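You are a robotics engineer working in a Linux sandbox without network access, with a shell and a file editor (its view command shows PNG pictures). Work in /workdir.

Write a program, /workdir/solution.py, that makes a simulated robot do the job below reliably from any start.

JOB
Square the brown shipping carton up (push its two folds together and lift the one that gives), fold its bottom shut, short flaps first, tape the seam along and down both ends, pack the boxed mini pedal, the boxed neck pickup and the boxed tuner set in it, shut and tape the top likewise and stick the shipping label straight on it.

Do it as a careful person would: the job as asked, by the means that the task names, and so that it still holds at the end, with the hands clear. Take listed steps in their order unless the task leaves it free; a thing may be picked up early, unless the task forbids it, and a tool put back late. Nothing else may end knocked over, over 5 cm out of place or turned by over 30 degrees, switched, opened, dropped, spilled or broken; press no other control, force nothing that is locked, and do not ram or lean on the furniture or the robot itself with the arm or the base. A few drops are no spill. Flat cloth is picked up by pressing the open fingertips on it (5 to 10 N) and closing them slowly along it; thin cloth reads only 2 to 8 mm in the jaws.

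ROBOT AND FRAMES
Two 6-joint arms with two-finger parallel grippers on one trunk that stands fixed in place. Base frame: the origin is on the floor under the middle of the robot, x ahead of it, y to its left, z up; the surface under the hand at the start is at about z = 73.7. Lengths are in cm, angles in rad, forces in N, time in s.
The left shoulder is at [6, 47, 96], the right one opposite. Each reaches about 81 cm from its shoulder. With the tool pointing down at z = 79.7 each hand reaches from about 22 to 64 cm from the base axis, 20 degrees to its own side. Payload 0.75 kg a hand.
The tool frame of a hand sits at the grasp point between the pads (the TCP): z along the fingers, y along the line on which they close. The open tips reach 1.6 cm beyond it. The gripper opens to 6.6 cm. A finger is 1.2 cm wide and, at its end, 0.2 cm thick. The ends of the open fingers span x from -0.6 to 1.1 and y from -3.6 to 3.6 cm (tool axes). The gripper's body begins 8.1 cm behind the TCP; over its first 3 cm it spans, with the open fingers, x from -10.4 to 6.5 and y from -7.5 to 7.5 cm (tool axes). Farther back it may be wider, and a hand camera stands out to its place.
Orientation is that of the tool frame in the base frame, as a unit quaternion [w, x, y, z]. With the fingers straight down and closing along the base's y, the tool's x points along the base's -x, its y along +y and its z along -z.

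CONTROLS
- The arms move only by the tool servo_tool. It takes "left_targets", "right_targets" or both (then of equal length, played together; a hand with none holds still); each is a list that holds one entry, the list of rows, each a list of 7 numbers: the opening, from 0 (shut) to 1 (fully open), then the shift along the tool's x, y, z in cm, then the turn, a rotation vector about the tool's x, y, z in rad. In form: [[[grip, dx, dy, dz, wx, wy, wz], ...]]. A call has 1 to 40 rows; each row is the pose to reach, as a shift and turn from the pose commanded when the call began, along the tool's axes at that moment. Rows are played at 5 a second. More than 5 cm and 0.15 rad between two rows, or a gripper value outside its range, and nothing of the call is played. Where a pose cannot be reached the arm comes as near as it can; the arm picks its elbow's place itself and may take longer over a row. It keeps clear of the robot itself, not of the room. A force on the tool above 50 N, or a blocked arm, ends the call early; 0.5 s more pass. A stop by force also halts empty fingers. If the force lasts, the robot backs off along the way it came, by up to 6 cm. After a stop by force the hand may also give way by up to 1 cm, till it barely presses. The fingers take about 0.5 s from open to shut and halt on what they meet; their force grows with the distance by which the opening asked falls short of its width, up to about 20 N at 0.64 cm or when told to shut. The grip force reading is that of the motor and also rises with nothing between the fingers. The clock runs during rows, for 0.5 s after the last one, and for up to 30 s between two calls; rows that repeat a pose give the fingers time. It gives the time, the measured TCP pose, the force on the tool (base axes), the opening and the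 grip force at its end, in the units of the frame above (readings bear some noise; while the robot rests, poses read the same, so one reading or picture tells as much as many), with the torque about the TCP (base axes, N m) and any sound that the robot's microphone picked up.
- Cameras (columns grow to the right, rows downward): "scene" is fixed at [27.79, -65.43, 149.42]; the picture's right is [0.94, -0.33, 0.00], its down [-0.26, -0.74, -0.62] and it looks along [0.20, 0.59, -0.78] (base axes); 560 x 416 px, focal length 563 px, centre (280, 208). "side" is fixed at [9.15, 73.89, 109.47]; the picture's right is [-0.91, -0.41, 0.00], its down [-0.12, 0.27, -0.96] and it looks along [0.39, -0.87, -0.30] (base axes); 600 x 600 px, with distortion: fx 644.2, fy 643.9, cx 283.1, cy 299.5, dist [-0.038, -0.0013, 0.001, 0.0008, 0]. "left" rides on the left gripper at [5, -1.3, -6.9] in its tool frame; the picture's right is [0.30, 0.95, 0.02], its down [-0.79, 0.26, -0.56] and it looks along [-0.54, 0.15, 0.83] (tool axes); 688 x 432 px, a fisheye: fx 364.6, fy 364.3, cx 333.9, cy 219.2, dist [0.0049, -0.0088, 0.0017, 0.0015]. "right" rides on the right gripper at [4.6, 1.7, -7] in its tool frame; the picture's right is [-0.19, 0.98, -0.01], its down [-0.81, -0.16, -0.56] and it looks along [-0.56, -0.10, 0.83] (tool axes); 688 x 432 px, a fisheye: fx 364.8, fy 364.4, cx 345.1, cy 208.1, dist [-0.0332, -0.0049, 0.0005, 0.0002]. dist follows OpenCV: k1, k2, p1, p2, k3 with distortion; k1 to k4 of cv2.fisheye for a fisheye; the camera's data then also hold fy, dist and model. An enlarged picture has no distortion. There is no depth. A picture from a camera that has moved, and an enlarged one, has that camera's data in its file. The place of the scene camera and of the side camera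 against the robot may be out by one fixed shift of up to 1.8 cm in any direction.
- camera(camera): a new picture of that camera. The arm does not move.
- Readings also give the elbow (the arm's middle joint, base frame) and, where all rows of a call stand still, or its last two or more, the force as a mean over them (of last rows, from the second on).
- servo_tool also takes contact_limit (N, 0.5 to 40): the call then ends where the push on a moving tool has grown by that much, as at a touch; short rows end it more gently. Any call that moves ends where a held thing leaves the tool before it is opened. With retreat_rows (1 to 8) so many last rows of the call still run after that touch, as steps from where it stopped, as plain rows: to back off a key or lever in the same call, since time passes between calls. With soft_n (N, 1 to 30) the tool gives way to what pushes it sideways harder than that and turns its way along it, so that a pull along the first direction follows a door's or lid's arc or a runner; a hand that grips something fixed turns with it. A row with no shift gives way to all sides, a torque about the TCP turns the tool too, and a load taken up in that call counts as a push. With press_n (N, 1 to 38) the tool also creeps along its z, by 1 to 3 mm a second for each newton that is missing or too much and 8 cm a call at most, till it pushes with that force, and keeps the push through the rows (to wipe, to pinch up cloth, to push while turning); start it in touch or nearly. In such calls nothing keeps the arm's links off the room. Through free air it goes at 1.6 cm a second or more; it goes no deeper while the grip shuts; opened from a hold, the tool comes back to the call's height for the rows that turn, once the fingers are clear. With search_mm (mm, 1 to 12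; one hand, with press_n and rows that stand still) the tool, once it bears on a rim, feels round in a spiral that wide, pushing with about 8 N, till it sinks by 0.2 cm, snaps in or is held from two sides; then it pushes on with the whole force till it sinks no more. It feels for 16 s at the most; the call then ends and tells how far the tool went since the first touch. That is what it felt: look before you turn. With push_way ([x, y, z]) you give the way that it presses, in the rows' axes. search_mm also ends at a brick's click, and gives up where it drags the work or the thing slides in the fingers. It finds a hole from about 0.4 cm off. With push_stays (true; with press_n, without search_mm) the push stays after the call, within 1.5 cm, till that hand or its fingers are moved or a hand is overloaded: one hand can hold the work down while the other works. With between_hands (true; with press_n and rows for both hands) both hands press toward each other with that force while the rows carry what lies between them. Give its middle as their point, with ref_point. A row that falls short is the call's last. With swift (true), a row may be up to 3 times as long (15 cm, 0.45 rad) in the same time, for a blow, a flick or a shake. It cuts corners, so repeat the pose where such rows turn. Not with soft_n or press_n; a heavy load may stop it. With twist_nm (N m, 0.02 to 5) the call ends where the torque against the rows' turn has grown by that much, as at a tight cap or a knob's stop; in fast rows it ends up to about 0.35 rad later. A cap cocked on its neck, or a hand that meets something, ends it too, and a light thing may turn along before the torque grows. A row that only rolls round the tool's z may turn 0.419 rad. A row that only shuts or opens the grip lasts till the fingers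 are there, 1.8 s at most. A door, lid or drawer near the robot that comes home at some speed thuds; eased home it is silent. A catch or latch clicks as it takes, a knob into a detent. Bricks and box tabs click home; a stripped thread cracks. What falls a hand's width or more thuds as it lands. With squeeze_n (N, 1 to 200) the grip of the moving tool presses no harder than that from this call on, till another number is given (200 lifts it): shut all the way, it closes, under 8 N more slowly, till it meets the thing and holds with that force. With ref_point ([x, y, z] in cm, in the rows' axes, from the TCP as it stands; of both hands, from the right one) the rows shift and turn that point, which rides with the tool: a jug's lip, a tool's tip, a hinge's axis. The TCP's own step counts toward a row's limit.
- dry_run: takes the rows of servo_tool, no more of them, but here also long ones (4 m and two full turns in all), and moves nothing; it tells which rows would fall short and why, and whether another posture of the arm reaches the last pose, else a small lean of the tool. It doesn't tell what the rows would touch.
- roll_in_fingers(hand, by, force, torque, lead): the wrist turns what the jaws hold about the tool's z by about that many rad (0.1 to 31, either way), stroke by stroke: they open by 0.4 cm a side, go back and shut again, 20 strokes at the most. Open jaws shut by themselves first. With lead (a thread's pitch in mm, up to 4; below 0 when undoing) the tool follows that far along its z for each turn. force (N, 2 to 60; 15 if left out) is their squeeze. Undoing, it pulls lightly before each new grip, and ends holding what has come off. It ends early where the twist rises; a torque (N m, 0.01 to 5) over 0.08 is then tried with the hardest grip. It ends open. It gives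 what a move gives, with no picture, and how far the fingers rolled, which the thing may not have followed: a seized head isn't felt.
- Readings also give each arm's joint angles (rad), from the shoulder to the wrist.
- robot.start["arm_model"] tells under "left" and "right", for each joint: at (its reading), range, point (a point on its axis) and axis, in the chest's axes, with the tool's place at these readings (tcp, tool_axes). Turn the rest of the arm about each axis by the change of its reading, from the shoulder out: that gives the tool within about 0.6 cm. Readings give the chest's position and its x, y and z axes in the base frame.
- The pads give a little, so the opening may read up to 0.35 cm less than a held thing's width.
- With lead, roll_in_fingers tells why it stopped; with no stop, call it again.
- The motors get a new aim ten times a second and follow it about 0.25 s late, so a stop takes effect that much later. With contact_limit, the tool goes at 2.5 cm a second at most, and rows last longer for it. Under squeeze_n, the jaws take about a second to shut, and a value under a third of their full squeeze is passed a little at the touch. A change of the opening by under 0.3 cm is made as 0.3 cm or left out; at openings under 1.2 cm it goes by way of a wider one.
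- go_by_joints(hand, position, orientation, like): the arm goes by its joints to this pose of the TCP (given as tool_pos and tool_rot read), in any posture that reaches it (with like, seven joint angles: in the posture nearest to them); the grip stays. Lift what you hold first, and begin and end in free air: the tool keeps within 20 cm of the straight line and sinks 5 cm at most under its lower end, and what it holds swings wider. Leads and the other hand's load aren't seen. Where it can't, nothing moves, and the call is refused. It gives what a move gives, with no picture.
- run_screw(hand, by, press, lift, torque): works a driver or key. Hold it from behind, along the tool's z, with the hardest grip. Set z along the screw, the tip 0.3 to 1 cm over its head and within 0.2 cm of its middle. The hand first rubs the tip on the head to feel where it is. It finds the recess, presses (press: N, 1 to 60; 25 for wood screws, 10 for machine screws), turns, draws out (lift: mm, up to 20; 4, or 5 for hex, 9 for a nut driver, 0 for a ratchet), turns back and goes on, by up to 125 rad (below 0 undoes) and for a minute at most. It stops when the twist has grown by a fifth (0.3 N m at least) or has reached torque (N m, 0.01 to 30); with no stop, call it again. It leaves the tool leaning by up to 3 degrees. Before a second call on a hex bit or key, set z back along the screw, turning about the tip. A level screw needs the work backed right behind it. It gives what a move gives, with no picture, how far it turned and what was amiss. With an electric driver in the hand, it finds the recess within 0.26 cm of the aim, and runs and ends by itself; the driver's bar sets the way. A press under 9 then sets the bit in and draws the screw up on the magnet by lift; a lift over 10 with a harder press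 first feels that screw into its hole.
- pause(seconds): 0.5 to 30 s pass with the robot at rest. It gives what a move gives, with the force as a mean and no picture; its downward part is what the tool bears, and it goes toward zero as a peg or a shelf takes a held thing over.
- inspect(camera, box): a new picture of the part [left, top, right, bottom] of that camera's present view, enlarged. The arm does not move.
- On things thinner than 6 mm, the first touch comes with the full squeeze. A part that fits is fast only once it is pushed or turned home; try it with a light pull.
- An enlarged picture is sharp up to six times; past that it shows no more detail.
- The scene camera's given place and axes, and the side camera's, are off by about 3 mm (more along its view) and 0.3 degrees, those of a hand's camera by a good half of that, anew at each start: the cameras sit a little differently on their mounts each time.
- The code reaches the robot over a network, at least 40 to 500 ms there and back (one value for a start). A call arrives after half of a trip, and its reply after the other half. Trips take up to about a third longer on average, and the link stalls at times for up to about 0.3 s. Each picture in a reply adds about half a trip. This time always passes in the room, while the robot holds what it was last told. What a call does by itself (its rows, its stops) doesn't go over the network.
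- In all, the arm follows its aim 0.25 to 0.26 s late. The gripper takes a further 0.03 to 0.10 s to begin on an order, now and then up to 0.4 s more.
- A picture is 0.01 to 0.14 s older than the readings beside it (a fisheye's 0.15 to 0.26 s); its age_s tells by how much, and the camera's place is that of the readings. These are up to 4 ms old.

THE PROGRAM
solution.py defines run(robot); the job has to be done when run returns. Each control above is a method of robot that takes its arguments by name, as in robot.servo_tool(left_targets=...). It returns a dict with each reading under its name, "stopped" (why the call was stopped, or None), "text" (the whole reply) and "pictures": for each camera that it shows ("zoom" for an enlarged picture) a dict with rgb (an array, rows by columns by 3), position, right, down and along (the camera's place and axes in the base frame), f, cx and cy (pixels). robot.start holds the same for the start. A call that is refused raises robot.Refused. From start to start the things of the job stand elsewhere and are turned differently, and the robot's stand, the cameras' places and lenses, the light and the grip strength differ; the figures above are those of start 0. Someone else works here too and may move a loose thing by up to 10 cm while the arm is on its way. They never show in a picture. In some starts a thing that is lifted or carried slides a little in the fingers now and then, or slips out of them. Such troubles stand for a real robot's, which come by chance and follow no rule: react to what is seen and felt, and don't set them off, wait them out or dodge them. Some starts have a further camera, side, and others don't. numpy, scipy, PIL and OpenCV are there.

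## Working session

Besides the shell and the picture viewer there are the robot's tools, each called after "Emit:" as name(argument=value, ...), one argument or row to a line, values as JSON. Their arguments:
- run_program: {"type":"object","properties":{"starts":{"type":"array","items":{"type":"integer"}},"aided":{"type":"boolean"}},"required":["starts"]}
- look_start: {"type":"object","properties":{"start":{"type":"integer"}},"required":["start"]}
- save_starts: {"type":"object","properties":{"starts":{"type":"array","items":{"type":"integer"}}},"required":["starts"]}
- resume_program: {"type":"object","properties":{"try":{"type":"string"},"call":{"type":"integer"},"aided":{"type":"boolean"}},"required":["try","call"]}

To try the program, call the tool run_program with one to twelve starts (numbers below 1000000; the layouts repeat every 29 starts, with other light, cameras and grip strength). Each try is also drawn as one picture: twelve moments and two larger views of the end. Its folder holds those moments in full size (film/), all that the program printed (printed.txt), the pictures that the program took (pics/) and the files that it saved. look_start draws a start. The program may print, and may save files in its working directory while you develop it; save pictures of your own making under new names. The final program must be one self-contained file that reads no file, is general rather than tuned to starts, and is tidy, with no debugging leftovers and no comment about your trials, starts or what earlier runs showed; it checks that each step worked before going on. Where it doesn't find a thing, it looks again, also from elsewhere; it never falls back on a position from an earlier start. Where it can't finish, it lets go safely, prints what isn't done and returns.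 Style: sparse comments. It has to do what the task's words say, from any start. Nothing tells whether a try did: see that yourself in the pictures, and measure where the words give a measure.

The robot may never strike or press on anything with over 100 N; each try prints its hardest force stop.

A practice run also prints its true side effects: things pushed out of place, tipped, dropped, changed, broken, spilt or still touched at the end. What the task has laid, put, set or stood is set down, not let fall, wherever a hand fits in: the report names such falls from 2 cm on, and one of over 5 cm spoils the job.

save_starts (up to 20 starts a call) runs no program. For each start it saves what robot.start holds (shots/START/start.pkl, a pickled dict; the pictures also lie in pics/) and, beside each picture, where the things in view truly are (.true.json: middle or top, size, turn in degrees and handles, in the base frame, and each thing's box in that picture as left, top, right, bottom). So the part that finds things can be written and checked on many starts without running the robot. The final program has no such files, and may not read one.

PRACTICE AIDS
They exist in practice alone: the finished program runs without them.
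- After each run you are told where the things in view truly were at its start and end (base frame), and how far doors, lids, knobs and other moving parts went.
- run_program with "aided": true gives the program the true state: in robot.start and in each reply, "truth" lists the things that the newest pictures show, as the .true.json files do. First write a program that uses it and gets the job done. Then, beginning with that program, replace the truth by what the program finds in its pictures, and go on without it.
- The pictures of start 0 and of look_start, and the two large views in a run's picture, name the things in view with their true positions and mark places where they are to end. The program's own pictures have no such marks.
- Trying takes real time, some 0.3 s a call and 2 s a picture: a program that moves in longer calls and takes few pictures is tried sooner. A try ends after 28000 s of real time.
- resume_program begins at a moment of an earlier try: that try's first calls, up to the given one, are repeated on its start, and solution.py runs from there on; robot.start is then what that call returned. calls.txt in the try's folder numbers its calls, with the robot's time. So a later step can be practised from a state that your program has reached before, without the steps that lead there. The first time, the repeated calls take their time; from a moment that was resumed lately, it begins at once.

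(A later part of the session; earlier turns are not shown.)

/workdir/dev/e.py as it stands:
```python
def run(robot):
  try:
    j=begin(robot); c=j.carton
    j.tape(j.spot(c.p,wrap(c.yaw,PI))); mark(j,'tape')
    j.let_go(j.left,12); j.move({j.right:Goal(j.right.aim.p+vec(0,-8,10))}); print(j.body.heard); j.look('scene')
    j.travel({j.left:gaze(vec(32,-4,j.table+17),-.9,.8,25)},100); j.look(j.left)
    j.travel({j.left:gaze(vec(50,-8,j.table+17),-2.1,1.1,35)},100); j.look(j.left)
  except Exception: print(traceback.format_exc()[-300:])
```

View /workdir/m.png

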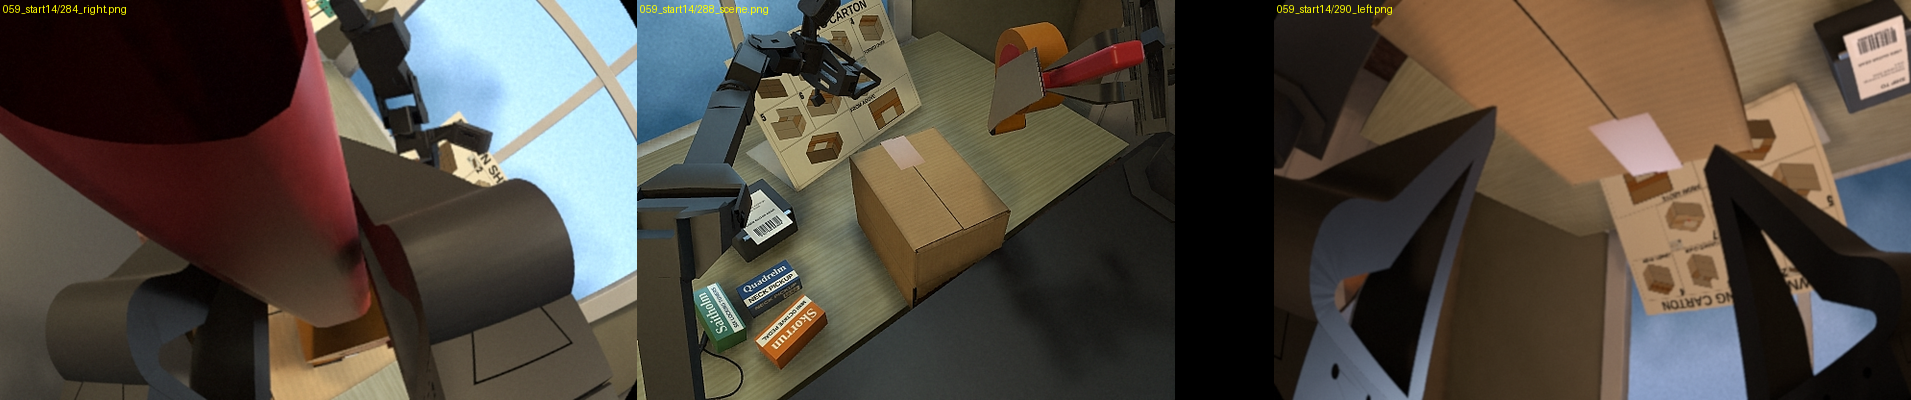

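```bash
cd /workdir && wc -l src/*.py dev/hook.py dev/e.py && cat src/a_math.py src/b_robot.py
```

```text
   81 src/a_math.py
  240 src/b_robot.py
  136 src/c_view.py
  444 src/e_job.py
  108 dev/hook.py
    8 dev/e.py
 1017 total
"""Erects, tapes, packs, seals and labels a shipping carton. Lengths in cm, angles in rad, forces in N."""
from collections import namedtuple

import cv2
import numpy as np
from scipy.optimize import least_squares
from scipy.spatial.transform import Rotation

PI = np.pi
rad = np.radians


def vec(*values):
    return np.array(values, float)


def norm(v):
    return np.linalg.norm(v, axis=-1)


def unit(v):
    return v / (norm(v)[..., None] + 1e-12)


def wrap(angle, period=2 * PI):
    return (angle + period / 2) % period - period / 2


def rot(w):
    return Rotation.from_rotvec(w).as_matrix()


def rotvec(R):
    return Rotation.from_matrix(R).as_rotvec()


def Rx(a):
    c, s = np.cos(a), np.sin(a)
    return np.array([[1, 0, 0], [0, c, -s], [0, s, c]])


def Ry(a):
    c, s = np.cos(a), np.sin(a)
    return np.array([[c, 0, s], [0, 1, 0], [-s, 0, c]])


def Rz(a):
    c, s = np.cos(a), np.sin(a)
    return np.array([[c, -s, 0], [s, c, 0], [0, 0, 1]])


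X, Y, UP = np.eye(3)
DOWN = np.diag([-1.0, 1.0, -1.0])
TIP = vec(0, 0, 1.6)
NO_PUSH = np.zeros(3)


class Failed(Exception):
    """A step could not be done."""


class Frame(namedtuple("Frame", "p R")):
    def at(self, *local):
        return self.p + self.R @ vec(*local)

    def world(self, points):
        return self.p + points @ self.R.T

    def local(self, points):
        return (points - self.p) @ self.R

    @property
    def yaw(self):
        return np.arctan2(self.R[1, 0], self.R[0, 0])


def pointing(azimuth, tilt, roll=0.0):
    """A tool that points down, raised by tilt toward the azimuth and rolled about its fingers."""
    return Rz(azimuth) @ Ry(-tilt) @ DOWN @ Rz(roll)


# ---------------------------------------------------------------- arms

Goal = namedtuple("Goal", "p R grip push", defaults=(None,) * 4)


def tip_at(p, R, grip=None, push=NO_PUSH, tip=TIP):
    return Goal(p - R @ tip, R, grip, push)


def gaze(target, azimuth, tilt, distance):
    """A goal from which the hand's camera sees the target past the open fingers."""
    R = pointing(azimuth, tilt - 0.35)
    return Goal(target - R @ (vec(4.8, 0, -7) + distance * Ry(-0.35) @ UP), R, 1.0, NO_PUSH)


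class Arm:
    """Kinematics of one arm, with its calibration and a model of its soft joints."""

    LOW = vec(-3.054, -1.815, 0.035, -3.054, -1.832, -3.054) + 0.02
    HIGH = vec(3.054, 1.221, 3.106, 3.054, 2.199, 3.054) - 0.02
    UPPER, FORE, HAND = vec(5.955, 0, 30), 30.0, 20.0
    FLANGE = Ry(PI / 2)
    FRICTION = vec(1.7, 11.0, 7.5, 4.0, 4.0, 3.0) * 1e-3
    COMPLIANCE = vec(16.0, 4.2, 3.8, 8.5, 6.0, 80.0) * 1e-5
    SAG = np.array([[0, 0, 0], [49.7, 33.2, -2.5], [0, 29.6, 14.7], [0, 0, 33], [0, 0, 16], [0, 0, 0]]) * 1e-5

    def __init__(self, name):
        self.name = name
        self.side = 1 if name == "left" else -1
        self.shoulder = vec(6, 47 * self.side, 96)
        self.offset, self.shift, self.mount = np.zeros(6), np.zeros(3), np.zeros(6)
        self.way, self.bias = np.zeros(6), np.zeros(6)
        self.grip, self.push = 1.0, NO_PUSH
        self.weight, self.balance, self.contact = 0.0, np.zeros(3), TIP

    def links(self, q):
        """Joint axes, a point on each axis, and the tool pose of the uncalibrated arm."""
        upper = Rz(q[0]) @ Ry(q[1])
        fore = upper @ Ry(q[2] - PI / 2)
        rolled = fore @ Rx(q[3])
        hand = rolled @ Ry(q[4])
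        elbow = self.shoulder + upper @ self.UPPER
        wrist = elbow + self.FORE * fore[:, 0]
        axes = np.array([UP, upper[:, 1], upper[:, 1], fore[:, 0], rolled[:, 1], hand[:, 0]])
        points = np.array([self.shoulder, self.shoulder, elbow, wrist, wrist, wrist])
        return axes, points, wrist + self.HAND * hand[:, 0], hand @ Rx(q[5]) @ self.FLANGE

    def pose(self, q):
        p, R = self.links(q)[2:]
        return p + self.shift, R

    def solve(self, p, R, bend=1):
        """Joint angles for a true tool pose; bend is the sign of the wrist's pitch joint."""
        w = p - self.shift - self.HAND * R[:, 2] - self.shoulder
        upper, crank = norm(self.UPPER), np.arctan2(self.UPPER[0], self.UPPER[2])
        d = min(norm(w), upper + self.FORE - 0.1)
        q1 = np.arctan2(w[1], w[0])
        q2 = np.arctan2(norm(w[:2]), w[2]) - crank - np.arccos((upper**2 + d**2 - self.FORE**2) / (2 * upper * d))
        q3 = PI + crank - np.arccos((upper**2 + self.FORE**2 - d**2) / (2 * upper * self.FORE))
        W = (Rz(q1) @ Ry(q2 + q3 - PI / 2)).T @ R @ self.FLANGE.T
        return vec(q1, q2, q3, np.arctan2(bend * W[1, 0], -bend * W[2, 0]),
                   bend * np.arccos(np.clip(W[0, 0], -1, 1)), np.arctan2(bend * W[0, 1], bend * W[0, 2]))

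    def limited(self, q):
        return np.clip(q, self.LOW + self.offset, self.HIGH + self.offset)

    def shortfall(self, p, R, bend=1):
        got_p, got_R = self.pose(self.limited(self.solve(p, R, bend)))
        return norm(got_p - p) + self.HAND * norm(rotvec(got_R.T @ R))

    def bearing(self, p):
        return np.arctan2(*(p - self.shoulder)[1::-1])

    def upright(self, p):
        """The most upright tool whose tips reach a point with ease."""
        tools = [pointing(self.bearing(p), tilt) for tilt in np.arange(0, 1.3, 0.02)]
        return next((R for R in tools if norm(p - 21.6 * R[:, 2] - self.shoulder) < 57), tools[-1])

    def read(self, reply):
        mirror = vec(-self.side, 1, 1, -self.side, 1, -self.side)
        self.reading = np.delete(reply[self.name + "_joint angles"], 2) * mirror
        self.force = vec(*reply[self.name + "_contact_force"])
        self.gap = reply[self.name + "_finger_gap"]

    def adopt(self):
        """Takes the place where the arm stands as its aim, as the controller does after a stop."""
        self.sent = self.links(self.reading)[2:]
        self.q = self.reading + self.offset
        self.way, self.push = np.zeros(6), np.zeros(3)

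    def command(self, q, push):
        """The pose to send so that the joints, despite sag and friction, come to q and push as asked."""
        self.way = np.clip(self.way + (q - self.q) / 0.002, -1, 1)
        self.q, self.push = q, push
        axes, points, p, R = self.links(q)
        levers = np.diff([points[1], points[2], points[3], p], axis=0)
        sag = (self.SAG * (axes @ np.cross(levers, UP).T)).sum(1)
        torque = (np.cross(axes, p + R @ self.contact - points) @ push
                  + np.cross(axes, p + R @ self.balance - points) @ UP * self.weight)
        aim = q - self.offset + self.bias + sag + self.FRICTION * self.way + self.COMPLIANCE * torque
        return self.links(np.clip(aim, self.LOW, self.HIGH))[2:]

    @property
    def bend(self):
        return 1 if self.q[4] >= 0 else -1

    @property
    def aim(self):
        return Goal(*self.pose(self.q), self.grip, self.push)

    @property
    def now(self):
        return Goal(*self.pose(self.reading + self.offset))

    @property
    def tip(self):
        return self.now.p + self.now.R @ TIP

    @property
    def lag(self):
        return self.aim.p - self.now.p

    def between(self, a, b, u, swing):
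        """Joint angles a fraction u of the way from goal a to goal b."""
        if swing:
            qa, qb = self.solve(a.p, a.R, self.bend), self.solve(b.p, b.R, self.bend)
            R = self.pose(qa + u * (qb - qa))[1]
        else:
            R = a.R @ rot(u * rotvec(a.R.T @ b.R))
        return self.limited(self.solve(a.p + u * (b.p - a.p), R, self.bend))

    def stride(self, qs):
        """The largest step of a joint path, as a share of what one row may do."""
        poses = [self.pose(q) for q in qs]
        turns = [norm(rotvec(a[1].T @ b[1])) for a, b in zip(poses, poses[1:])]
        return max(max(turns) / 0.125, np.abs(np.diff(qs, axis=0)).max() / 0.2)


class Body:
    """Moves both arms in the calibrated frame and takes pictures."""

    def __init__(self, robot):
        self.robot = robot
        self.left, self.right = self.arms = Arm("left"), Arm("right")
        self.scene_error = np.zeros(6)
        self.heard = ""
        self.note(robot.start)
        for arm in self.arms:
            arm.adopt()

    def note(self, reply):
        for arm in self.arms:
            arm.read(reply)
        self.heard += " ".join(line for line in reply.get("text", "").split("\n") if line.startswith("heard"))
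        return not reply.get("stopped") and "out of reach" not in reply.get("text", "")

    def jump(self, arm, q):
        """Goes by the joints, through free air; this also puts the record of the arm's aim right."""
        before = arm.q
        p, R = arm.command(q, np.zeros(3))
        x, y, z, w = Rotation.from_matrix(R).as_quat()
        like = np.insert((q - arm.offset) * vec(-arm.side, 1, 1, -arm.side, 1, -arm.side), 2, 0)
        try:
            done = self.note(self.robot.go_by_joints(hand=arm.name, position=p.tolist(),
                                                     orientation=vec(w, x, y, z).tolist(), like=like.tolist()))
        except self.robot.Refused:
            arm.q = before
            return False
        arm.sent = p, R
        if not done:
            arm.adopt()
        return done

    def play(self, paths, hold=0, **options):
        """Plays equally long lists of (joint angles, grip, push), one for each moving arm."""
        rows = {arm: [(*arm.sent, arm.grip)] for arm in paths}
        for steps in zip(*paths.values()):
            ends = {arm: (rows[arm][-1], arm.command(q, push), grip) for arm, (q, grip, push) in zip(paths, steps)}
            parts = 1 + int(max(max(norm(b[0] - a[0]) / 4.9, norm(rotvec(a[1].T @ b[1])) / 0.148)
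                                for a, b, _ in ends.values()))
            for arm, (a, b, grip) in ends.items():
                rows[arm] += [(a[0] + u * (b[0] - a[0]), a[1] @ rot(u * rotvec(a[1].T @ b[1])), grip)
                              for u in np.arange(1, parts + 1) / parts]
        rows = {arm: r[1:] + r[-1:] * hold for arm, r in rows.items()}
        for first in range(0, max(map(len, rows.values())), 40):
            targets = {}
            for arm, r in rows.items():
                p0, R0 = arm.sent
                chunk = r[first:first + 40]
                targets[arm.name + "_targets"] = [[np.r_[grip, (p - p0) @ R0, rotvec(R0.T @ R)].tolist()
                                                   for p, R, grip in chunk]]
                arm.sent, arm.grip = chunk[-1][:2], chunk[-1][2]
            if not self.note(self.robot.servo_tool(**targets, **options)):
                for arm in rows:
                    arm.adopt()
                    self.jump(arm, arm.q)
                return False
        return True

    def move(self, routes, speed=15.0, swing=False, hold=0, **options):
        """Leads each arm through its goals in straight lines. With swing, the wrist turns by its joints."""
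        routes = {arm: [r] if isinstance(r, Goal) else r for arm, r in routes.items()}
        here = {arm: arm.aim for arm in routes}
        paths = {arm: [] for arm in routes}
        for k in range(max(map(len, routes.values()))):
            there = {arm: Goal(*(old if new is None else new for old, new in zip(here[arm], r[min(k, len(r) - 1)])))
                     for arm, r in routes.items()}
            n = 1 + int(max(max(norm(there[a].p - here[a].p) * 5 / speed, norm(there[a].push - here[a].push) / 3)
                            for a in routes) - 1e-6)
            for _ in range(3):
                us = np.linspace(0, 1, n + 1)
                qs = {a: [a.between(here[a], there[a], u, swing) for u in us] for a in routes}
                excess = max(a.stride(qs[a]) for a in routes)
                if excess <= 1:
                    break
                n = min(int(n * excess) + 1, 80)
            for a in routes:
                paths[a] += [(q, there[a].grip, here[a].push + u * (there[a].push - here[a].push))
                             for q, u in zip(qs[a][1:], us[1:])]
            here = there
        return self.play(paths, hold, **options)

    def travel(self, goals, height):
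        """Takes each arm up to the height, across and down to its goal."""
        def above(goal):
            return goal._replace(p=vec(*goal.p[:2], max(goal.p[2], height)), push=NO_PUSH)

        low = {arm: above(arm.aim) for arm in goals if arm.aim.p[2] < height - 0.5}
        return ((not low or self.move(low))
                and self.move({arm: [above(goal), goal] for arm, goal in goals.items()}, 20.0, swing=True))

    def look(self, camera, box=None):
        """A calibrated picture from the scene camera or from an arm's camera."""
        name = getattr(camera, "name", camera)
        reply = self.robot.camera(camera=name) if box is None else self.robot.inspect(camera=name, box=box)
        view = View(reply["pictures"][name if box is None else "zoom"], None if camera == "scene" else camera)
        view.place(self.scene_error)
        return view
```

```bash
cd /workdir && cat src/e_job.py
```

```text
# ---------------------------------------------------------------- the job

LONG, SHORT, WALL, FLAP, BOARD = 24.0, 17.0, 10.1, 8.55, 0.36
END, SIDE = LONG / 2 + BOARD, SHORT / 2 + BOARD
BOXES = {"mini pedal": vec(10.8, 5.5, 4.2), "neck pickup": vec(10.0, 5.2, 3.6), "tuner set": vec(11.2, 5.0, 3.8)}
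ROLLER, ROLLER_RADIUS, HANDLE = vec(14.1, -5, 0), 1.25, vec(-5.2, -1.75, -1.0)
HANGING = Rz(-PI / 2) @ Ry(PI / 2)
JAWS = 6.6


def outline(x0, x1, y0, y1, step=1.0):
    corners = np.array([(x0, y0, 0), (x1, y0, 0), (x1, y1, 0), (x0, y1, 0), (x0, y0, 0)], float)
    return np.concatenate([np.linspace(a, b, int(norm(b - a) / step) + 2) for a, b in zip(corners, corners[1:])])


GUN_OUTLINE = np.concatenate([outline(-15.4, -2, -3, -0.5), outline(-2, 9, -5, 6.3), outline(9, 15.4, -6.3, 0)])
FEEDER_OUTLINE = outline(-6, 9, -6.5, 6.5)


def gap_to(frame, size, points):
    """The least distance, seen from above, between a box and some points."""
    return norm(np.maximum(np.abs(frame.local(points)[:, :2]) - size[:2] / 2, 0)).min()


def hinged(hinge, degrees, radius, lift):
    """A point over a flap that is folded inward from upright: its distance from the middle, and its height."""
    a = rad(degrees)
    return vec(hinge - radius * np.sin(a) + lift * np.cos(a), radius * np.cos(a) + lift * np.sin(a))


class Job:
    SURVEY = [((28, 16, 110), 0, 0), ((40, 16, 106), -1.3, 0), ((46, 30, 104), -1.7, -0.05), ((38, 34, 94), -1.5, 0.7),
              ((30, 34, 108), -0.8, 0.15), ((26, 46, 108), 0, 0.1), ((36, 26, 104), 0.9, -0.1), ((42, 15, 100), 0, -0.1)]
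    HOME = vec(41, -6)

    def __init__(self, robot):
        self.body = Body(robot)
        self.left, self.right = self.arms = self.body.arms
        self.move, self.travel, self.look = self.body.move, self.body.travel, self.body.look
        self.table = 74.0
        self.boxes, self.carton, self.rim = {}, None, FLAP + WALL

    def spot(self, xy, yaw=0.0, height=0.0):
        return Frame(vec(*xy[:2], self.table + height), Rz(yaw))

    def between(self, a, b, u):
        return self.spot(a.p + u * (b.p - a.p), a.yaw + u * wrap(b.yaw - a.yaw))

    def both(self, goal):
        return {arm: goal(arm.side) for arm in self.arms}

    def survey(self):
        for arm in self.arms:
            self.body.jump(arm, arm.solve(arm.aim.p + UP, DOWN))
        views = []
        for p, azimuth, tilt in self.SURVEY:
            self.move(self.both(lambda s: Goal(vec(1, s, 1) * p, pointing(s * azimuth, tilt), 1.0)),
                      20.0, swing=True, hold=3)
            views += [self.look(arm) for arm in self.arms]
            if p[1] > 40:
                views.append(self.look("scene"))
        self.views = views
        return calibrate(self.body, views, self.table + 2)

    def feel(self, goals, depth=2.0):
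        """Lowers the fingertips from their goals till they touch; gives the height that each arm reads there."""
        heights, lags = {}, {arm: [] for arm in goals}
        for step in np.arange(0, depth, 0.2):
            moving = [arm for arm in goals if arm not in heights]
            self.move({arm: goals[arm]._replace(p=goals[arm].p - step * UP) for arm in moving}, 3.0)
            for arm in moving:
                lags[arm].append(arm.lag[2])
                if arm.lag[2] < min(max(lags[arm][-4:]) - 0.3, -0.25):
                    heights[arm] = arm.tip[2]
            if len(heights) == len(goals):
                return {arm: heights[arm] for arm in goals}
        raise Failed("the fingers felt nothing")

    # ------------------------------------------------------------ the three boxes

    def box_grasp(self, frame, size):
        """The most upright hold across a box that the left arm can reach."""
        leans = sorted(((t, s) for t in np.arange(0, 0.71, 0.1) for s in np.arange(-0.4, 0.41, 0.1)),
                       key=lambda lean: lean[0] + 3 * abs(lean[1]))
        outward = np.arctan2(*(frame.p - self.left.shoulder)[1::-1])
        azimuth = outward + wrap(frame.yaw - outward, PI)
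        for tilt, sideways in leans:
            goal = tip_at(frame.at(0, 0, size[2] / 2 - 2.4), Rz(azimuth) @ Rx(sideways) @ pointing(0, tilt), 1.0)
            if self.left.shortfall(goal.p + 1.5 * unit(goal.p - self.left.shoulder), goal.R) < 0.05:
                return goal
        raise Failed("a box is out of reach")

    def take_box(self, name):
        """Lifts a box; gives its frame in the tool's axes."""
        arm, size = self.left, BOXES[name]
        for _ in range(4):
            frame = self.see_box(name)
            goal = self.box_grasp(frame, size)
            self.travel({arm: goal._replace(p=goal.p + 5 * UP)}, self.table + 12)
            goal = goal._replace(p=goal.p + arm.lag * vec(1, 1, 0))
            self.move({arm: goal._replace(p=goal.p + 1.6 * UP)}, 6.0)
            if arm.lag[2] > -0.5 and self.move({arm: goal}, 6.0):
                self.move({arm: Goal(grip=0.0)}, hold=4, squeeze_n=10)
                held = arm.now
                arm.weight = 1.5
                self.move({arm: Goal(goal.p + 7 * UP)}, 8.0)
                if abs(arm.gap - size[1]) < 0.6:
                    middle = (frame.p - held.p) @ held.R * vec(1, 0, 1)
                    up = unit(UP @ held.R * vec(1, 0, 1))
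                    return Frame(middle, np.c_[np.cross(Y, up), Y, up])
                self.move({arm: Goal(goal.p)}, 6.0)
            self.let_go(arm, 8)
        raise Failed(f"the {name} could not be picked up")

    def let_go(self, arm, rise, grip=1.0):
        arm.weight, arm.balance, arm.contact = 0.0, np.zeros(3), TIP
        self.move({arm: Goal(grip=grip, push=NO_PUSH)}, hold=2)
        self.move({arm: Goal(arm.aim.p + rise * UP)}, 10.0)

    @staticmethod
    def holding(frame, held, push=NO_PUSH):
        """The goal that brings a held thing to a frame."""
        R = frame.R @ held.R.T
        return Goal(frame.p - R @ held.p, R, None, push)

    def clear_bench(self):
        """Moves aside the boxes that lie where the carton and the hands need room."""
        swept = [self.between(self.carton, self.opening_place(), u) for u in (0, 0.33, 0.66, 1)]
        needed = np.concatenate(
            [f.world(level_grid(np.linspace(-14, 14, 15), np.linspace(-29, 12, 15), 0).reshape(-1, 3)) for f in swept]
            + [f.world(outline(-2.5, 2.5, 12, 16.5)) for f in swept]
            + [[self.spot(self.HOME, a).at(17.5, 0, 0) for a in np.arange(0, 2 * PI, 0.1)]])
        for name, size in BOXES.items():
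            if gap_to(self.boxes[name], size, needed) > 1.0:
                continue
            others = [self.boxes[n].world(outline(-s[0] / 2, s[0] / 2, -s[1] / 2, s[1] / 2))
                      for n, s in BOXES.items() if n != name]
            taken = np.concatenate([needed, self.label.world(FEEDER_OUTLINE)] + others)
            held = self.take_box(name)
            place = self.parking_place(size, taken)
            self.travel({self.left: self.holding(place._replace(p=place.p + 2 * UP), held)}, self.table + 13)
            self.move({self.left: self.holding(place, held)}, 4.0)
            self.let_go(self.left, 8)
            self.boxes[name] = place

    def parking_place(self, size, taken):
        places = [self.spot((x, y), yaw, size[2] / 2) for x in range(34, 50, 2) for y in range(14, 50, 2)
                  for yaw in (-PI / 2, -PI / 4, 0)]
        return min(places, key=lambda f: 30 * max(0, 2.5 - gap_to(f, size, taken)) + 0.1 * f.p[1]
                   + self.clutter(f, size))

    # ------------------------------------------------------------ squaring up

    def opening_place(self):
        """A place for the flat carton that is near the robot, where the arms push hardest."""
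        others = np.concatenate([self.gun.world(GUN_OUTLINE), self.label.world(FEEDER_OUTLINE)])

        def cost(place):
            x, y = np.concatenate([self.between(self.carton, place, u).local(others) for u in (0.33, 0.66, 1)]).T[:2]
            fingers = np.minimum(4 - np.abs(x), 27 - np.abs(y + 8.5))
            board = np.minimum(15 - np.abs(x), 22 - np.abs(y + 8.5))
            return place.p[0] + 0.3 * place.p[1] + 15 * abs(place.yaw) + np.maximum(fingers, board).clip(0).sum()

        return min((self.spot((x, y), yaw) for x in range(36, 44, 2) for y in range(-12, 4)
                    for yaw in (-0.15, 0, 0.15)), key=cost)

    def drag(self, flat, target):
        """Presses both hands on the flat carton and slides it."""
        def press(u, z, force):
            places = self.both(lambda s: self.between(flat, target, u).at(0, 9 * s, z - 0.2 * s))
            return {arm: tip_at(p, arm.upright(p), 0.0, -force * UP) for arm, p in places.items()}

        self.travel(press(0, 3, 0), self.table + 12)
        self.follow([press(0, 1.2, 0)] + [press(u, 1.1, 3) for u in np.linspace(0, 1, 5)] + [press(1, 4, 0)], 6.0)
        self.carton = target

    def poke(self, arm, frame, y, z, force=(0, 0), tilt=0.3):
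        """The goal for the edge of the shut fingertips, used like a chisel on a fold."""
        p, R = frame.at(0, y, z + self.floor[arm]), frame.R @ Rx(-arm.side * tilt)
        forward = np.clip((norm(p + 21.6 * R[:, 2] - arm.shoulder) - 56.5) / 13, 0, 0.4)
        return tip_at(p, R @ pointing(0, forward), 0.0, frame.R @ vec(0, *force), vec(0, -0.2 * arm.side, 1.6))

    def folds(self, frame, angle, force=0.0, slack=0.0):
        """Goals for both hands on the two folds of the carton when it has opened by an angle."""
        lean = np.interp(angle, [55, 93], [0.3, 0.76])
        y, z = -LONG / 2 - SHORT * np.cos(rad(angle)), BOARD + SHORT * np.sin(rad(angle))
        push = force * unit(vec(LONG / 2 - y, -z))
        return {self.left: self.poke(self.left, frame, LONG / 2 + slack, 0.3, (-push[0], 0), lean),
                self.right: self.poke(self.right, frame, y - slack, z, push, min(lean, 0.55))}

    def seat_on_folds(self, flat, nudge):
        """Sets the fingertips level with the two creases; a little higher or lower, the carton stays flat."""
        def beside(z):
            return {self.left: self.poke(self.left, flat, 13.3, z), self.right: self.poke(self.right, flat, -30.3, z)}

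        self.floor = dict.fromkeys(self.arms, 0.0)
        self.travel(beside(2), self.table + 12)
        felt = self.feel(beside(0.7))
        if max(abs(z - self.table) for z in felt.values()) > 0.65:
            return False
        for (arm, z), extra in zip(felt.items(), nudge):
            self.floor[arm] = z - self.table - 0.06 - 0.6 * abs(arm.aim.R[2, 0]) + extra
        wanted = self.folds(flat, 2)
        for _ in range(4):
            self.follow([self.folds(flat, 2, slack=1.2), self.folds(flat, 2, slack=0.3), self.folds(flat, 2, 3)], 2.5)
            errors = {arm: wanted[arm].p[2] - arm.now.p[2] for arm in self.arms}
            if max(map(abs, errors.values())) < 0.08:
                break
            self.move(self.folds(flat, 2, slack=1.0), 2.5)
            self.floor = {arm: self.floor[arm] + np.clip(errors[arm], -0.3, 0.3) for arm in self.arms}
        return abs(self.span() - 41.35) < 0.7

    def span(self):
        return norm(self.left.tip - self.right.tip)

    def open_tube(self):
        """Pushes the two folds together and lifts the right one; gives the carton's frame."""
        for nudge in ((0, 0), (-0.08, 0.08), (0.06, 0.1), (0, -0.1), (-0.1, 0), (0.1, 0), (0, 0.18), (0, 0)):
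            flat = self.see_flat()
            place = self.opening_place()
            if self.seat_on_folds(flat, nudge):
                self.follow([self.folds(self.between(flat, place, u), 2, 5) for u in np.linspace(0, 1, 4)], 6.0)
                flat, most = place, 640 / (place.p[0] - 6 + 29 * abs(place.yaw))
                steps = ((9, 7), (9, 13), (11, most), (20, 9), (35, 6))
                if (all(self.move(self.folds(flat, *step), 3.5) and self.span() > 38.6 for step in steps)
                        and self.span() < 40.2):
                    return flat
                self.follow([self.folds(flat, 6, 4), self.folds(flat, 2, 3)], 5.0)
            self.move(self.folds(flat, 2, slack=1.5), 4.0)
        raise Failed("the carton would not open")

    def square_up(self):
        """Opens the carton and bends the tube past square, so that it stays when it springs back."""
        self.drag(self.see_flat(), self.opening_place())
        flat = self.open_tube()
        home = self.spot((36, max(self.gun.world(GUN_OUTLINE)[:, 1].max() + 17, -17)))
        self.follow([self.folds(flat, angle, 6) for angle in (45, 55)]
                    + [self.folds(home, angle, 6) for angle in (55, 68, 80, 93)], 6.0)

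        def corner(angle, force):
            return self.poke(self.right, home, -LONG / 2 - SHORT * np.cos(rad(angle)),
                             BOARD + SHORT * np.sin(rad(angle)), (0, -force), 0.45)

        self.move({self.right: corner(96, 15)}, 4.0)
        self.move({self.left: [self.poke(self.left, home, y, z, tilt=0.76)
                               for y, z in ((12.7, 0.6), (15, 8), (34, 22))]}, 10.0)
        self.move({self.right: [corner(*step) for step in ((103, 14), (111, 12), (120, 10), (128, 9), (135, 9))]},
                  6.0, hold=25)
        self.move({self.right: [corner(angle, 5) for angle in (130, 118, 106, 95, 87)]}, 6.0)
        self.move({self.right: [self.poke(self.right, home, y, z, tilt=0.55) for y, z in ((-13.5, 19.5), (-20, 24))]}, 8.0)
        self.carton = home

    def follow(self, steps, speed, **options):
        return self.move({arm: [step[arm] for step in steps] for arm in steps[0]}, speed, **options)

    # ------------------------------------------------------------ turning the carton

    def clasp(self, frame, roll, half, pitch, force=0.0):
        """Goals for two open hands that hold the carton between their fingertips."""
        return self.both(lambda s: tip_at(frame.at(0, s * half, 0), frame.R @ Ry(roll) @ pointing(-s * PI / 2, PI / 2 - pitch),
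                                          1.0, -s * force * frame.R[:, 1]))

    def stand_up(self):
        """Stands the lying tube on its top flaps."""
        lying = self.see_carton("lying")
        grip, high = self.spot(lying.p, lying.yaw, 12.6), self.spot(self.HOME + (2, 0), 0, 22.5)
        end = self.spot(self.HOME + (12.6 - SIDE, 0), 0, FLAP + WALL / 2)
        self.travel(self.clasp(grip, PI / 2, END + 4, 0), self.table + 24)
        self.follow([self.clasp(grip, PI / 2, END + 0.3, 0), self.clasp(grip, PI / 2, END, 0, 6)], 5.0)
        self.follow([self.clasp(high, roll, END, 0, 6) for roll in (PI / 2, PI)], 10.0)
        self.follow([self.clasp(end._replace(p=end.p + 2 * UP), PI, END, -0.15, 6)], 8.0)
        self.follow([self.clasp(end, PI, END, -0.15, 6), self.clasp(end, PI, END + 0.3, -0.15),
                     self.clasp(end, PI, END + 4, -0.15)], 4.0)
        self.carton = self.spot(end.p, PI / 2)

    def turn_over(self):
        """Turns the carton from its top flaps onto its taped bottom."""
        carton = self.see_carton("shut")
        grip, high = self.spot(carton.p, carton.yaw, 12.0), self.spot(self.HOME + (2, 0), 0, 20.5)
        end = self.spot(self.HOME + (2, 0), 0, self.rim + BOARD - 12.0)
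        self.travel(self.clasp(grip, PI, SIDE + 4, -0.45), self.table + 26)
        self.follow([self.clasp(grip, PI, SIDE + 0.3, -0.45), self.clasp(grip, PI, SIDE, -0.45, 7)], 5.0)
        self.follow([self.clasp(high, roll, SIDE, pitch, 7)
                     for roll, pitch in ((PI, -0.3), (0.75 * PI, -0.15), (PI / 2, 0), (PI / 4, 0.15), (0, 0.3))], 10.0)
        self.follow([self.clasp(end._replace(p=end.p + 2 * UP), 0, SIDE, 0.6, 7)], 8.0)
        self.follow([self.clasp(end, 0, SIDE, 0.6, 7), self.clasp(end, 0, SIDE + 0.3, 0.6),
                     self.clasp(end._replace(p=end.p + 2 * UP), 0, SIDE + 4, 0.6)], 4.0)
        self.rim = BOARD + WALL

    def swivel(self, carton, target):
        """Pinches the upright long flap on the right and slides the carton to the target."""
        lean = 0.35 * (carton.yaw + target.yaw > 0.8)

        def pinch(u, rise, grip):
            frame = self.spot(carton.p + u * (target.p - carton.p), carton.yaw + u * (target.yaw - carton.yaw))
            return Goal(frame.at(0, BOARD / 2 - SIDE, self.rim + rise), frame.R @ pointing(0, lean), grip, NO_PUSH)

        self.travel({self.right: pinch(0, 12.5, 0.8)}, self.table + self.rim + 13)
        self.move({self.right: pinch(0, 5.5, 0.8)}, 8.0)
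        self.move({self.right: Goal(grip=0.0)}, hold=3, squeeze_n=200)
        self.move({self.right: [pinch(u, 5.7, 0.0) for u in np.linspace(0, 1, 13)]}, 8.0)
        self.let_go(self.right, 7.5, 0.6)

    # ------------------------------------------------------------ flaps

    def fold_short_flaps(self, carton):
        """Both hands bend the short flaps far past level and hold them there, since they spring back."""
        top = self.spot(carton.p, wrap(carton.yaw + PI / 2, PI), self.rim - BOARD)
        aside = dict.fromkeys(self.arms, 0.0)

        def bend(angle, force=0.0, off=0.0):
            y, z = hinged(END - BOARD / 2 + off, angle, 6, 0.5)
            tilt = np.interp(angle, [0, 80, 125, 160], [1.2, 0.52, 0.5, 0.25])
            return {arm: tip_at(top.at(aside[arm], arm.side * y, z), top.R @ pointing(-arm.side * PI / 2, tilt), 0.55,
                                -force * top.R @ vec(0, arm.side * np.cos(rad(angle)), np.sin(rad(angle))))
                    for arm in self.arms}

        self.travel(bend(0, off=4), top.p[2] + 13)
        self.follow([bend(0)] + [bend(angle, 2.5) for angle in (15, 30, 45, 60, 72)], 7.0)
        aside = {arm: arm.lag @ top.R[:, 0] for arm in self.arms}
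        self.follow([bend(angle, 3) for angle in (80, 95, 110, 125)], 6.0)
        if max(norm(arm.lag) for arm in self.arms) < 1.3:
            self.follow([bend(angle, 3) for angle in (140, 155)], 6.0, hold=25)
            self.follow([bend(angle) for angle in (140, 125)], 10.0)
        self.follow([bend(angle) for angle in (105, 85, 60)] + [bend(30, off=2)], 10.0)

    def fold_long_flaps(self, carton):
        """Folds both long flaps at once, so that the carton does not slide."""
        top = self.spot(carton.p, carton.yaw, self.rim)

        def bend(angle, force=0.0, off=0.0):
            y, z = hinged(SIDE - BOARD / 2 + off, angle, 6, np.interp(angle, [0, 90], [0.5, 0.9]))
            return self.both(lambda s: tip_at(top.at(0, s * y, z), top.R @ pointing(-s * PI / 2, 1.1), 0.5,
                                              -force * top.R @ vec(0, s * np.cos(rad(angle)), np.sin(rad(angle)))))

        self.travel(bend(0, off=4), top.p[2] + 12)
        self.follow([bend(0), bend(15, 4), bend(32, 4)], 6.0)
        free = self.span() < 15.2
        if free:
            self.follow([bend(angle, 4) for angle in (45, 60, 75, 88)], 6.0, hold=20)
            self.follow([bend(angle) for angle in (70, 50)], 10.0)
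        self.follow([bend(25), bend(0, off=4)], 10.0)
        return free

    # ------------------------------------------------------------ tape

    def carry_gun(self, start, end):
        """Takes the gun between two attitudes, each given as its handle's place, its heading and its dip."""
        route = []
        for x, y, z, heading, dip in np.linspace(start, end, 7):
            R = Rz(heading) @ Ry(dip)
            route.append(self.holding(Frame(vec(x, y, self.table + z) - R @ HANDLE, R), self.held_gun))
        return self.move({self.right: route}, 12.0)

    def gun_attitudes(self):
        x, y, _ = self.gun.world(HANDLE)
        return vec(x, y, 20, self.gun.yaw, 0.2), vec(50, -34, 31, -1.9, PI / 2)

    def take_gun(self):
        arm, gun = self.right, self.see_gun()
        goal = tip_at(gun.at(-5, -1.75, -2.7), gun.R @ pointing(0, 0.22), 0.7, tip=vec(0.25, 0, 1.6))
        self.travel({arm: goal._replace(p=goal.p + 6 * UP)}, self.table + 14)
        self.move({arm: goal._replace(p=goal.p + arm.lag)}, 6.0)
        self.move({arm: Goal(grip=0.0)}, hold=4, squeeze_n=200)
        arm.weight, arm.balance = 4.0, vec(-8, 0, 1)
        self.move({arm: Goal(goal.p + 17 * UP)}, 8.0)
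        self.see_held_gun()
        self.carry_gun(*self.gun_attitudes())

    def put_gun_back(self):
        arm = self.right
        self.carry_gun(*self.gun_attitudes()[::-1])
        for rise in (6, 1.5, 0):
            self.see_held_gun()
            self.move({arm: self.holding(self.gun._replace(p=self.gun.p + rise * UP), self.held_gun)}, 6.0)
        self.let_go(arm, 10, 0.8)

    def rolling(self, top, x, z, lean, force=(0, 0), sway=0.0):
        """The goal that has the gun's roller at x and z in the plane of the seam."""
        R = top.R @ Rx(-sway) @ Ry(-lean) @ HANGING
        return self.holding(Frame(top.at(x, 0, z) - R @ ROLLER, R), self.held_gun, top.R @ vec(force[0], 0, force[1]))

    def straight_wrist(self, top, x):
        """The lean and the sway of the gun, with its roller at x, at which the wrist is straight."""
        def crook(angles):
            q = self.right.solve(*self.rolling(top, x, ROLLER_RADIUS, angles[0], sway=angles[1])[:2])
            return q[4] * vec(np.cos(q[3]), np.sin(q[3]))

        return least_squares(crook, [0.25, 0.0]).x

    def tape(self, carton):
        """Runs one strip up the far wall, along the seam and down the near wall, and cuts it there."""
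        arm, top, r = self.right, self.spot(carton.p, carton.yaw, self.rim + BOARD), ROLLER_RADIUS
        trim = np.zeros(3)

        def goal(*step):
            return self.rolling(top._replace(p=top.world(trim)), *step)

        def roll(*steps, speed=4.0):
            self.move({arm: [goal(*step) for step in steps]}, speed)
            x, z = steps[-1][:2]
            error = vec(x, 0, z) - top.local(arm.now.p + arm.now.R @ arm.contact)
            trim[:] = np.clip(trim + 0.8 * error, -1.5, 1.5) * (0, 1, z < 0)
            tape_report(self, top, steps[-1])

        def press(x, y, azimuth, tilt, grip):
            R = top.R @ pointing(azimuth, tilt)
            self.travel({self.left: tip_at(top.at(x, y, 7), R, grip)}, top.p[2] + 8)
            self.move({self.left: [tip_at(top.at(x, y, 1.0), R, grip, -4 * UP),
                                   tip_at(top.at(x, y, 0.8 * np.sin(tilt)), R, grip, -11 * UP)]}, 5.0)

        self.see_held_gun()
        arm.contact, arm.balance = self.held_gun.world(ROLLER), self.held_gun.at(2, 0, 0)
        press(-3, 0, -0.3, 0.6, 1.0)
        self.travel({arm: goal(END + r + 1.5, 3, 0)}, top.p[2] + 22)
        roll((END + r + 1, -5.6, 0))
        roll((END + r, -5.6, -0.03), (END + r, -5.6, -0.03, (-3, 0)))
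        roll((END + r, -5.6, -0.03, (-7, 0)))
        roll((END + r, -3, -0.03, (-7, 1)))
        roll((END + r, -0.2, -0.03, (-7, 1)))
        roll((END + 0.7, 1.1, 0, (-3, 0)), (END - 0.3, r, 0, (-2, -1)))
        roll((END - 1, r, 0, (-2, -7)), (9, r, 0.05, (-1, -7)))
        roll((4.5, r, 0.05, (-1, -7)))
        press(6, 5, -1.3, 1.1, 0.4)
        lean, sway = self.straight_wrist(top, -7)
        roll((-1, r, 0.1, (-1, -7)))
        roll((-7, r, lean - 0.3, (-1, -7)))
        mark(self, 'flip')
        roll((-7, r + 0.6, lean - 0.25, (0, 0), sway), (-7, r + 0.6, lean - 0.15, (0, 0), sway))
        after = arm.solve(*goal(-7, r + 0.6, lean + 0.15, (0, 0), sway)[:2], bend=-1)
        print(lean, sway, arm.q, after)
        self.body.jump(arm, after)
        print(arm.reading + arm.offset); tape_report(self, top, 'flip')
        roll((-7, r + 0.6, lean + 0.25, (0, 0), sway), (-6.5, r + 0.6, lean + 0.3))
        roll((-6.5, r, lean + 0.3, (0, -7)), (-11, r, lean + 0.3, (-1, -7)))
        roll((-11.5, r, 1.0, (0, -5)))
        roll((-END, r, 1.0, (0, -6)), (-END - 0.7 * r, 0.7 * r, 1.0, (2, -4)), (-END - r, -0.3, 1.0, (4, -1)))
        roll((-END - r, -0.5, 1.0, (7, -1)), (-END - r, -3, 1.0, (7, -1)))
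        roll((-END - r, -6.3, 1.0, (7, -1)))
        mark(self, 'cut')
        for lean in (0.85, 0.75, 0.65):
            roll((-END - r, -6.3, lean, (7, 0)))
        roll((-END - r - 2, -6, 0.8), (-END - r - 3, 4, 0.8))
```

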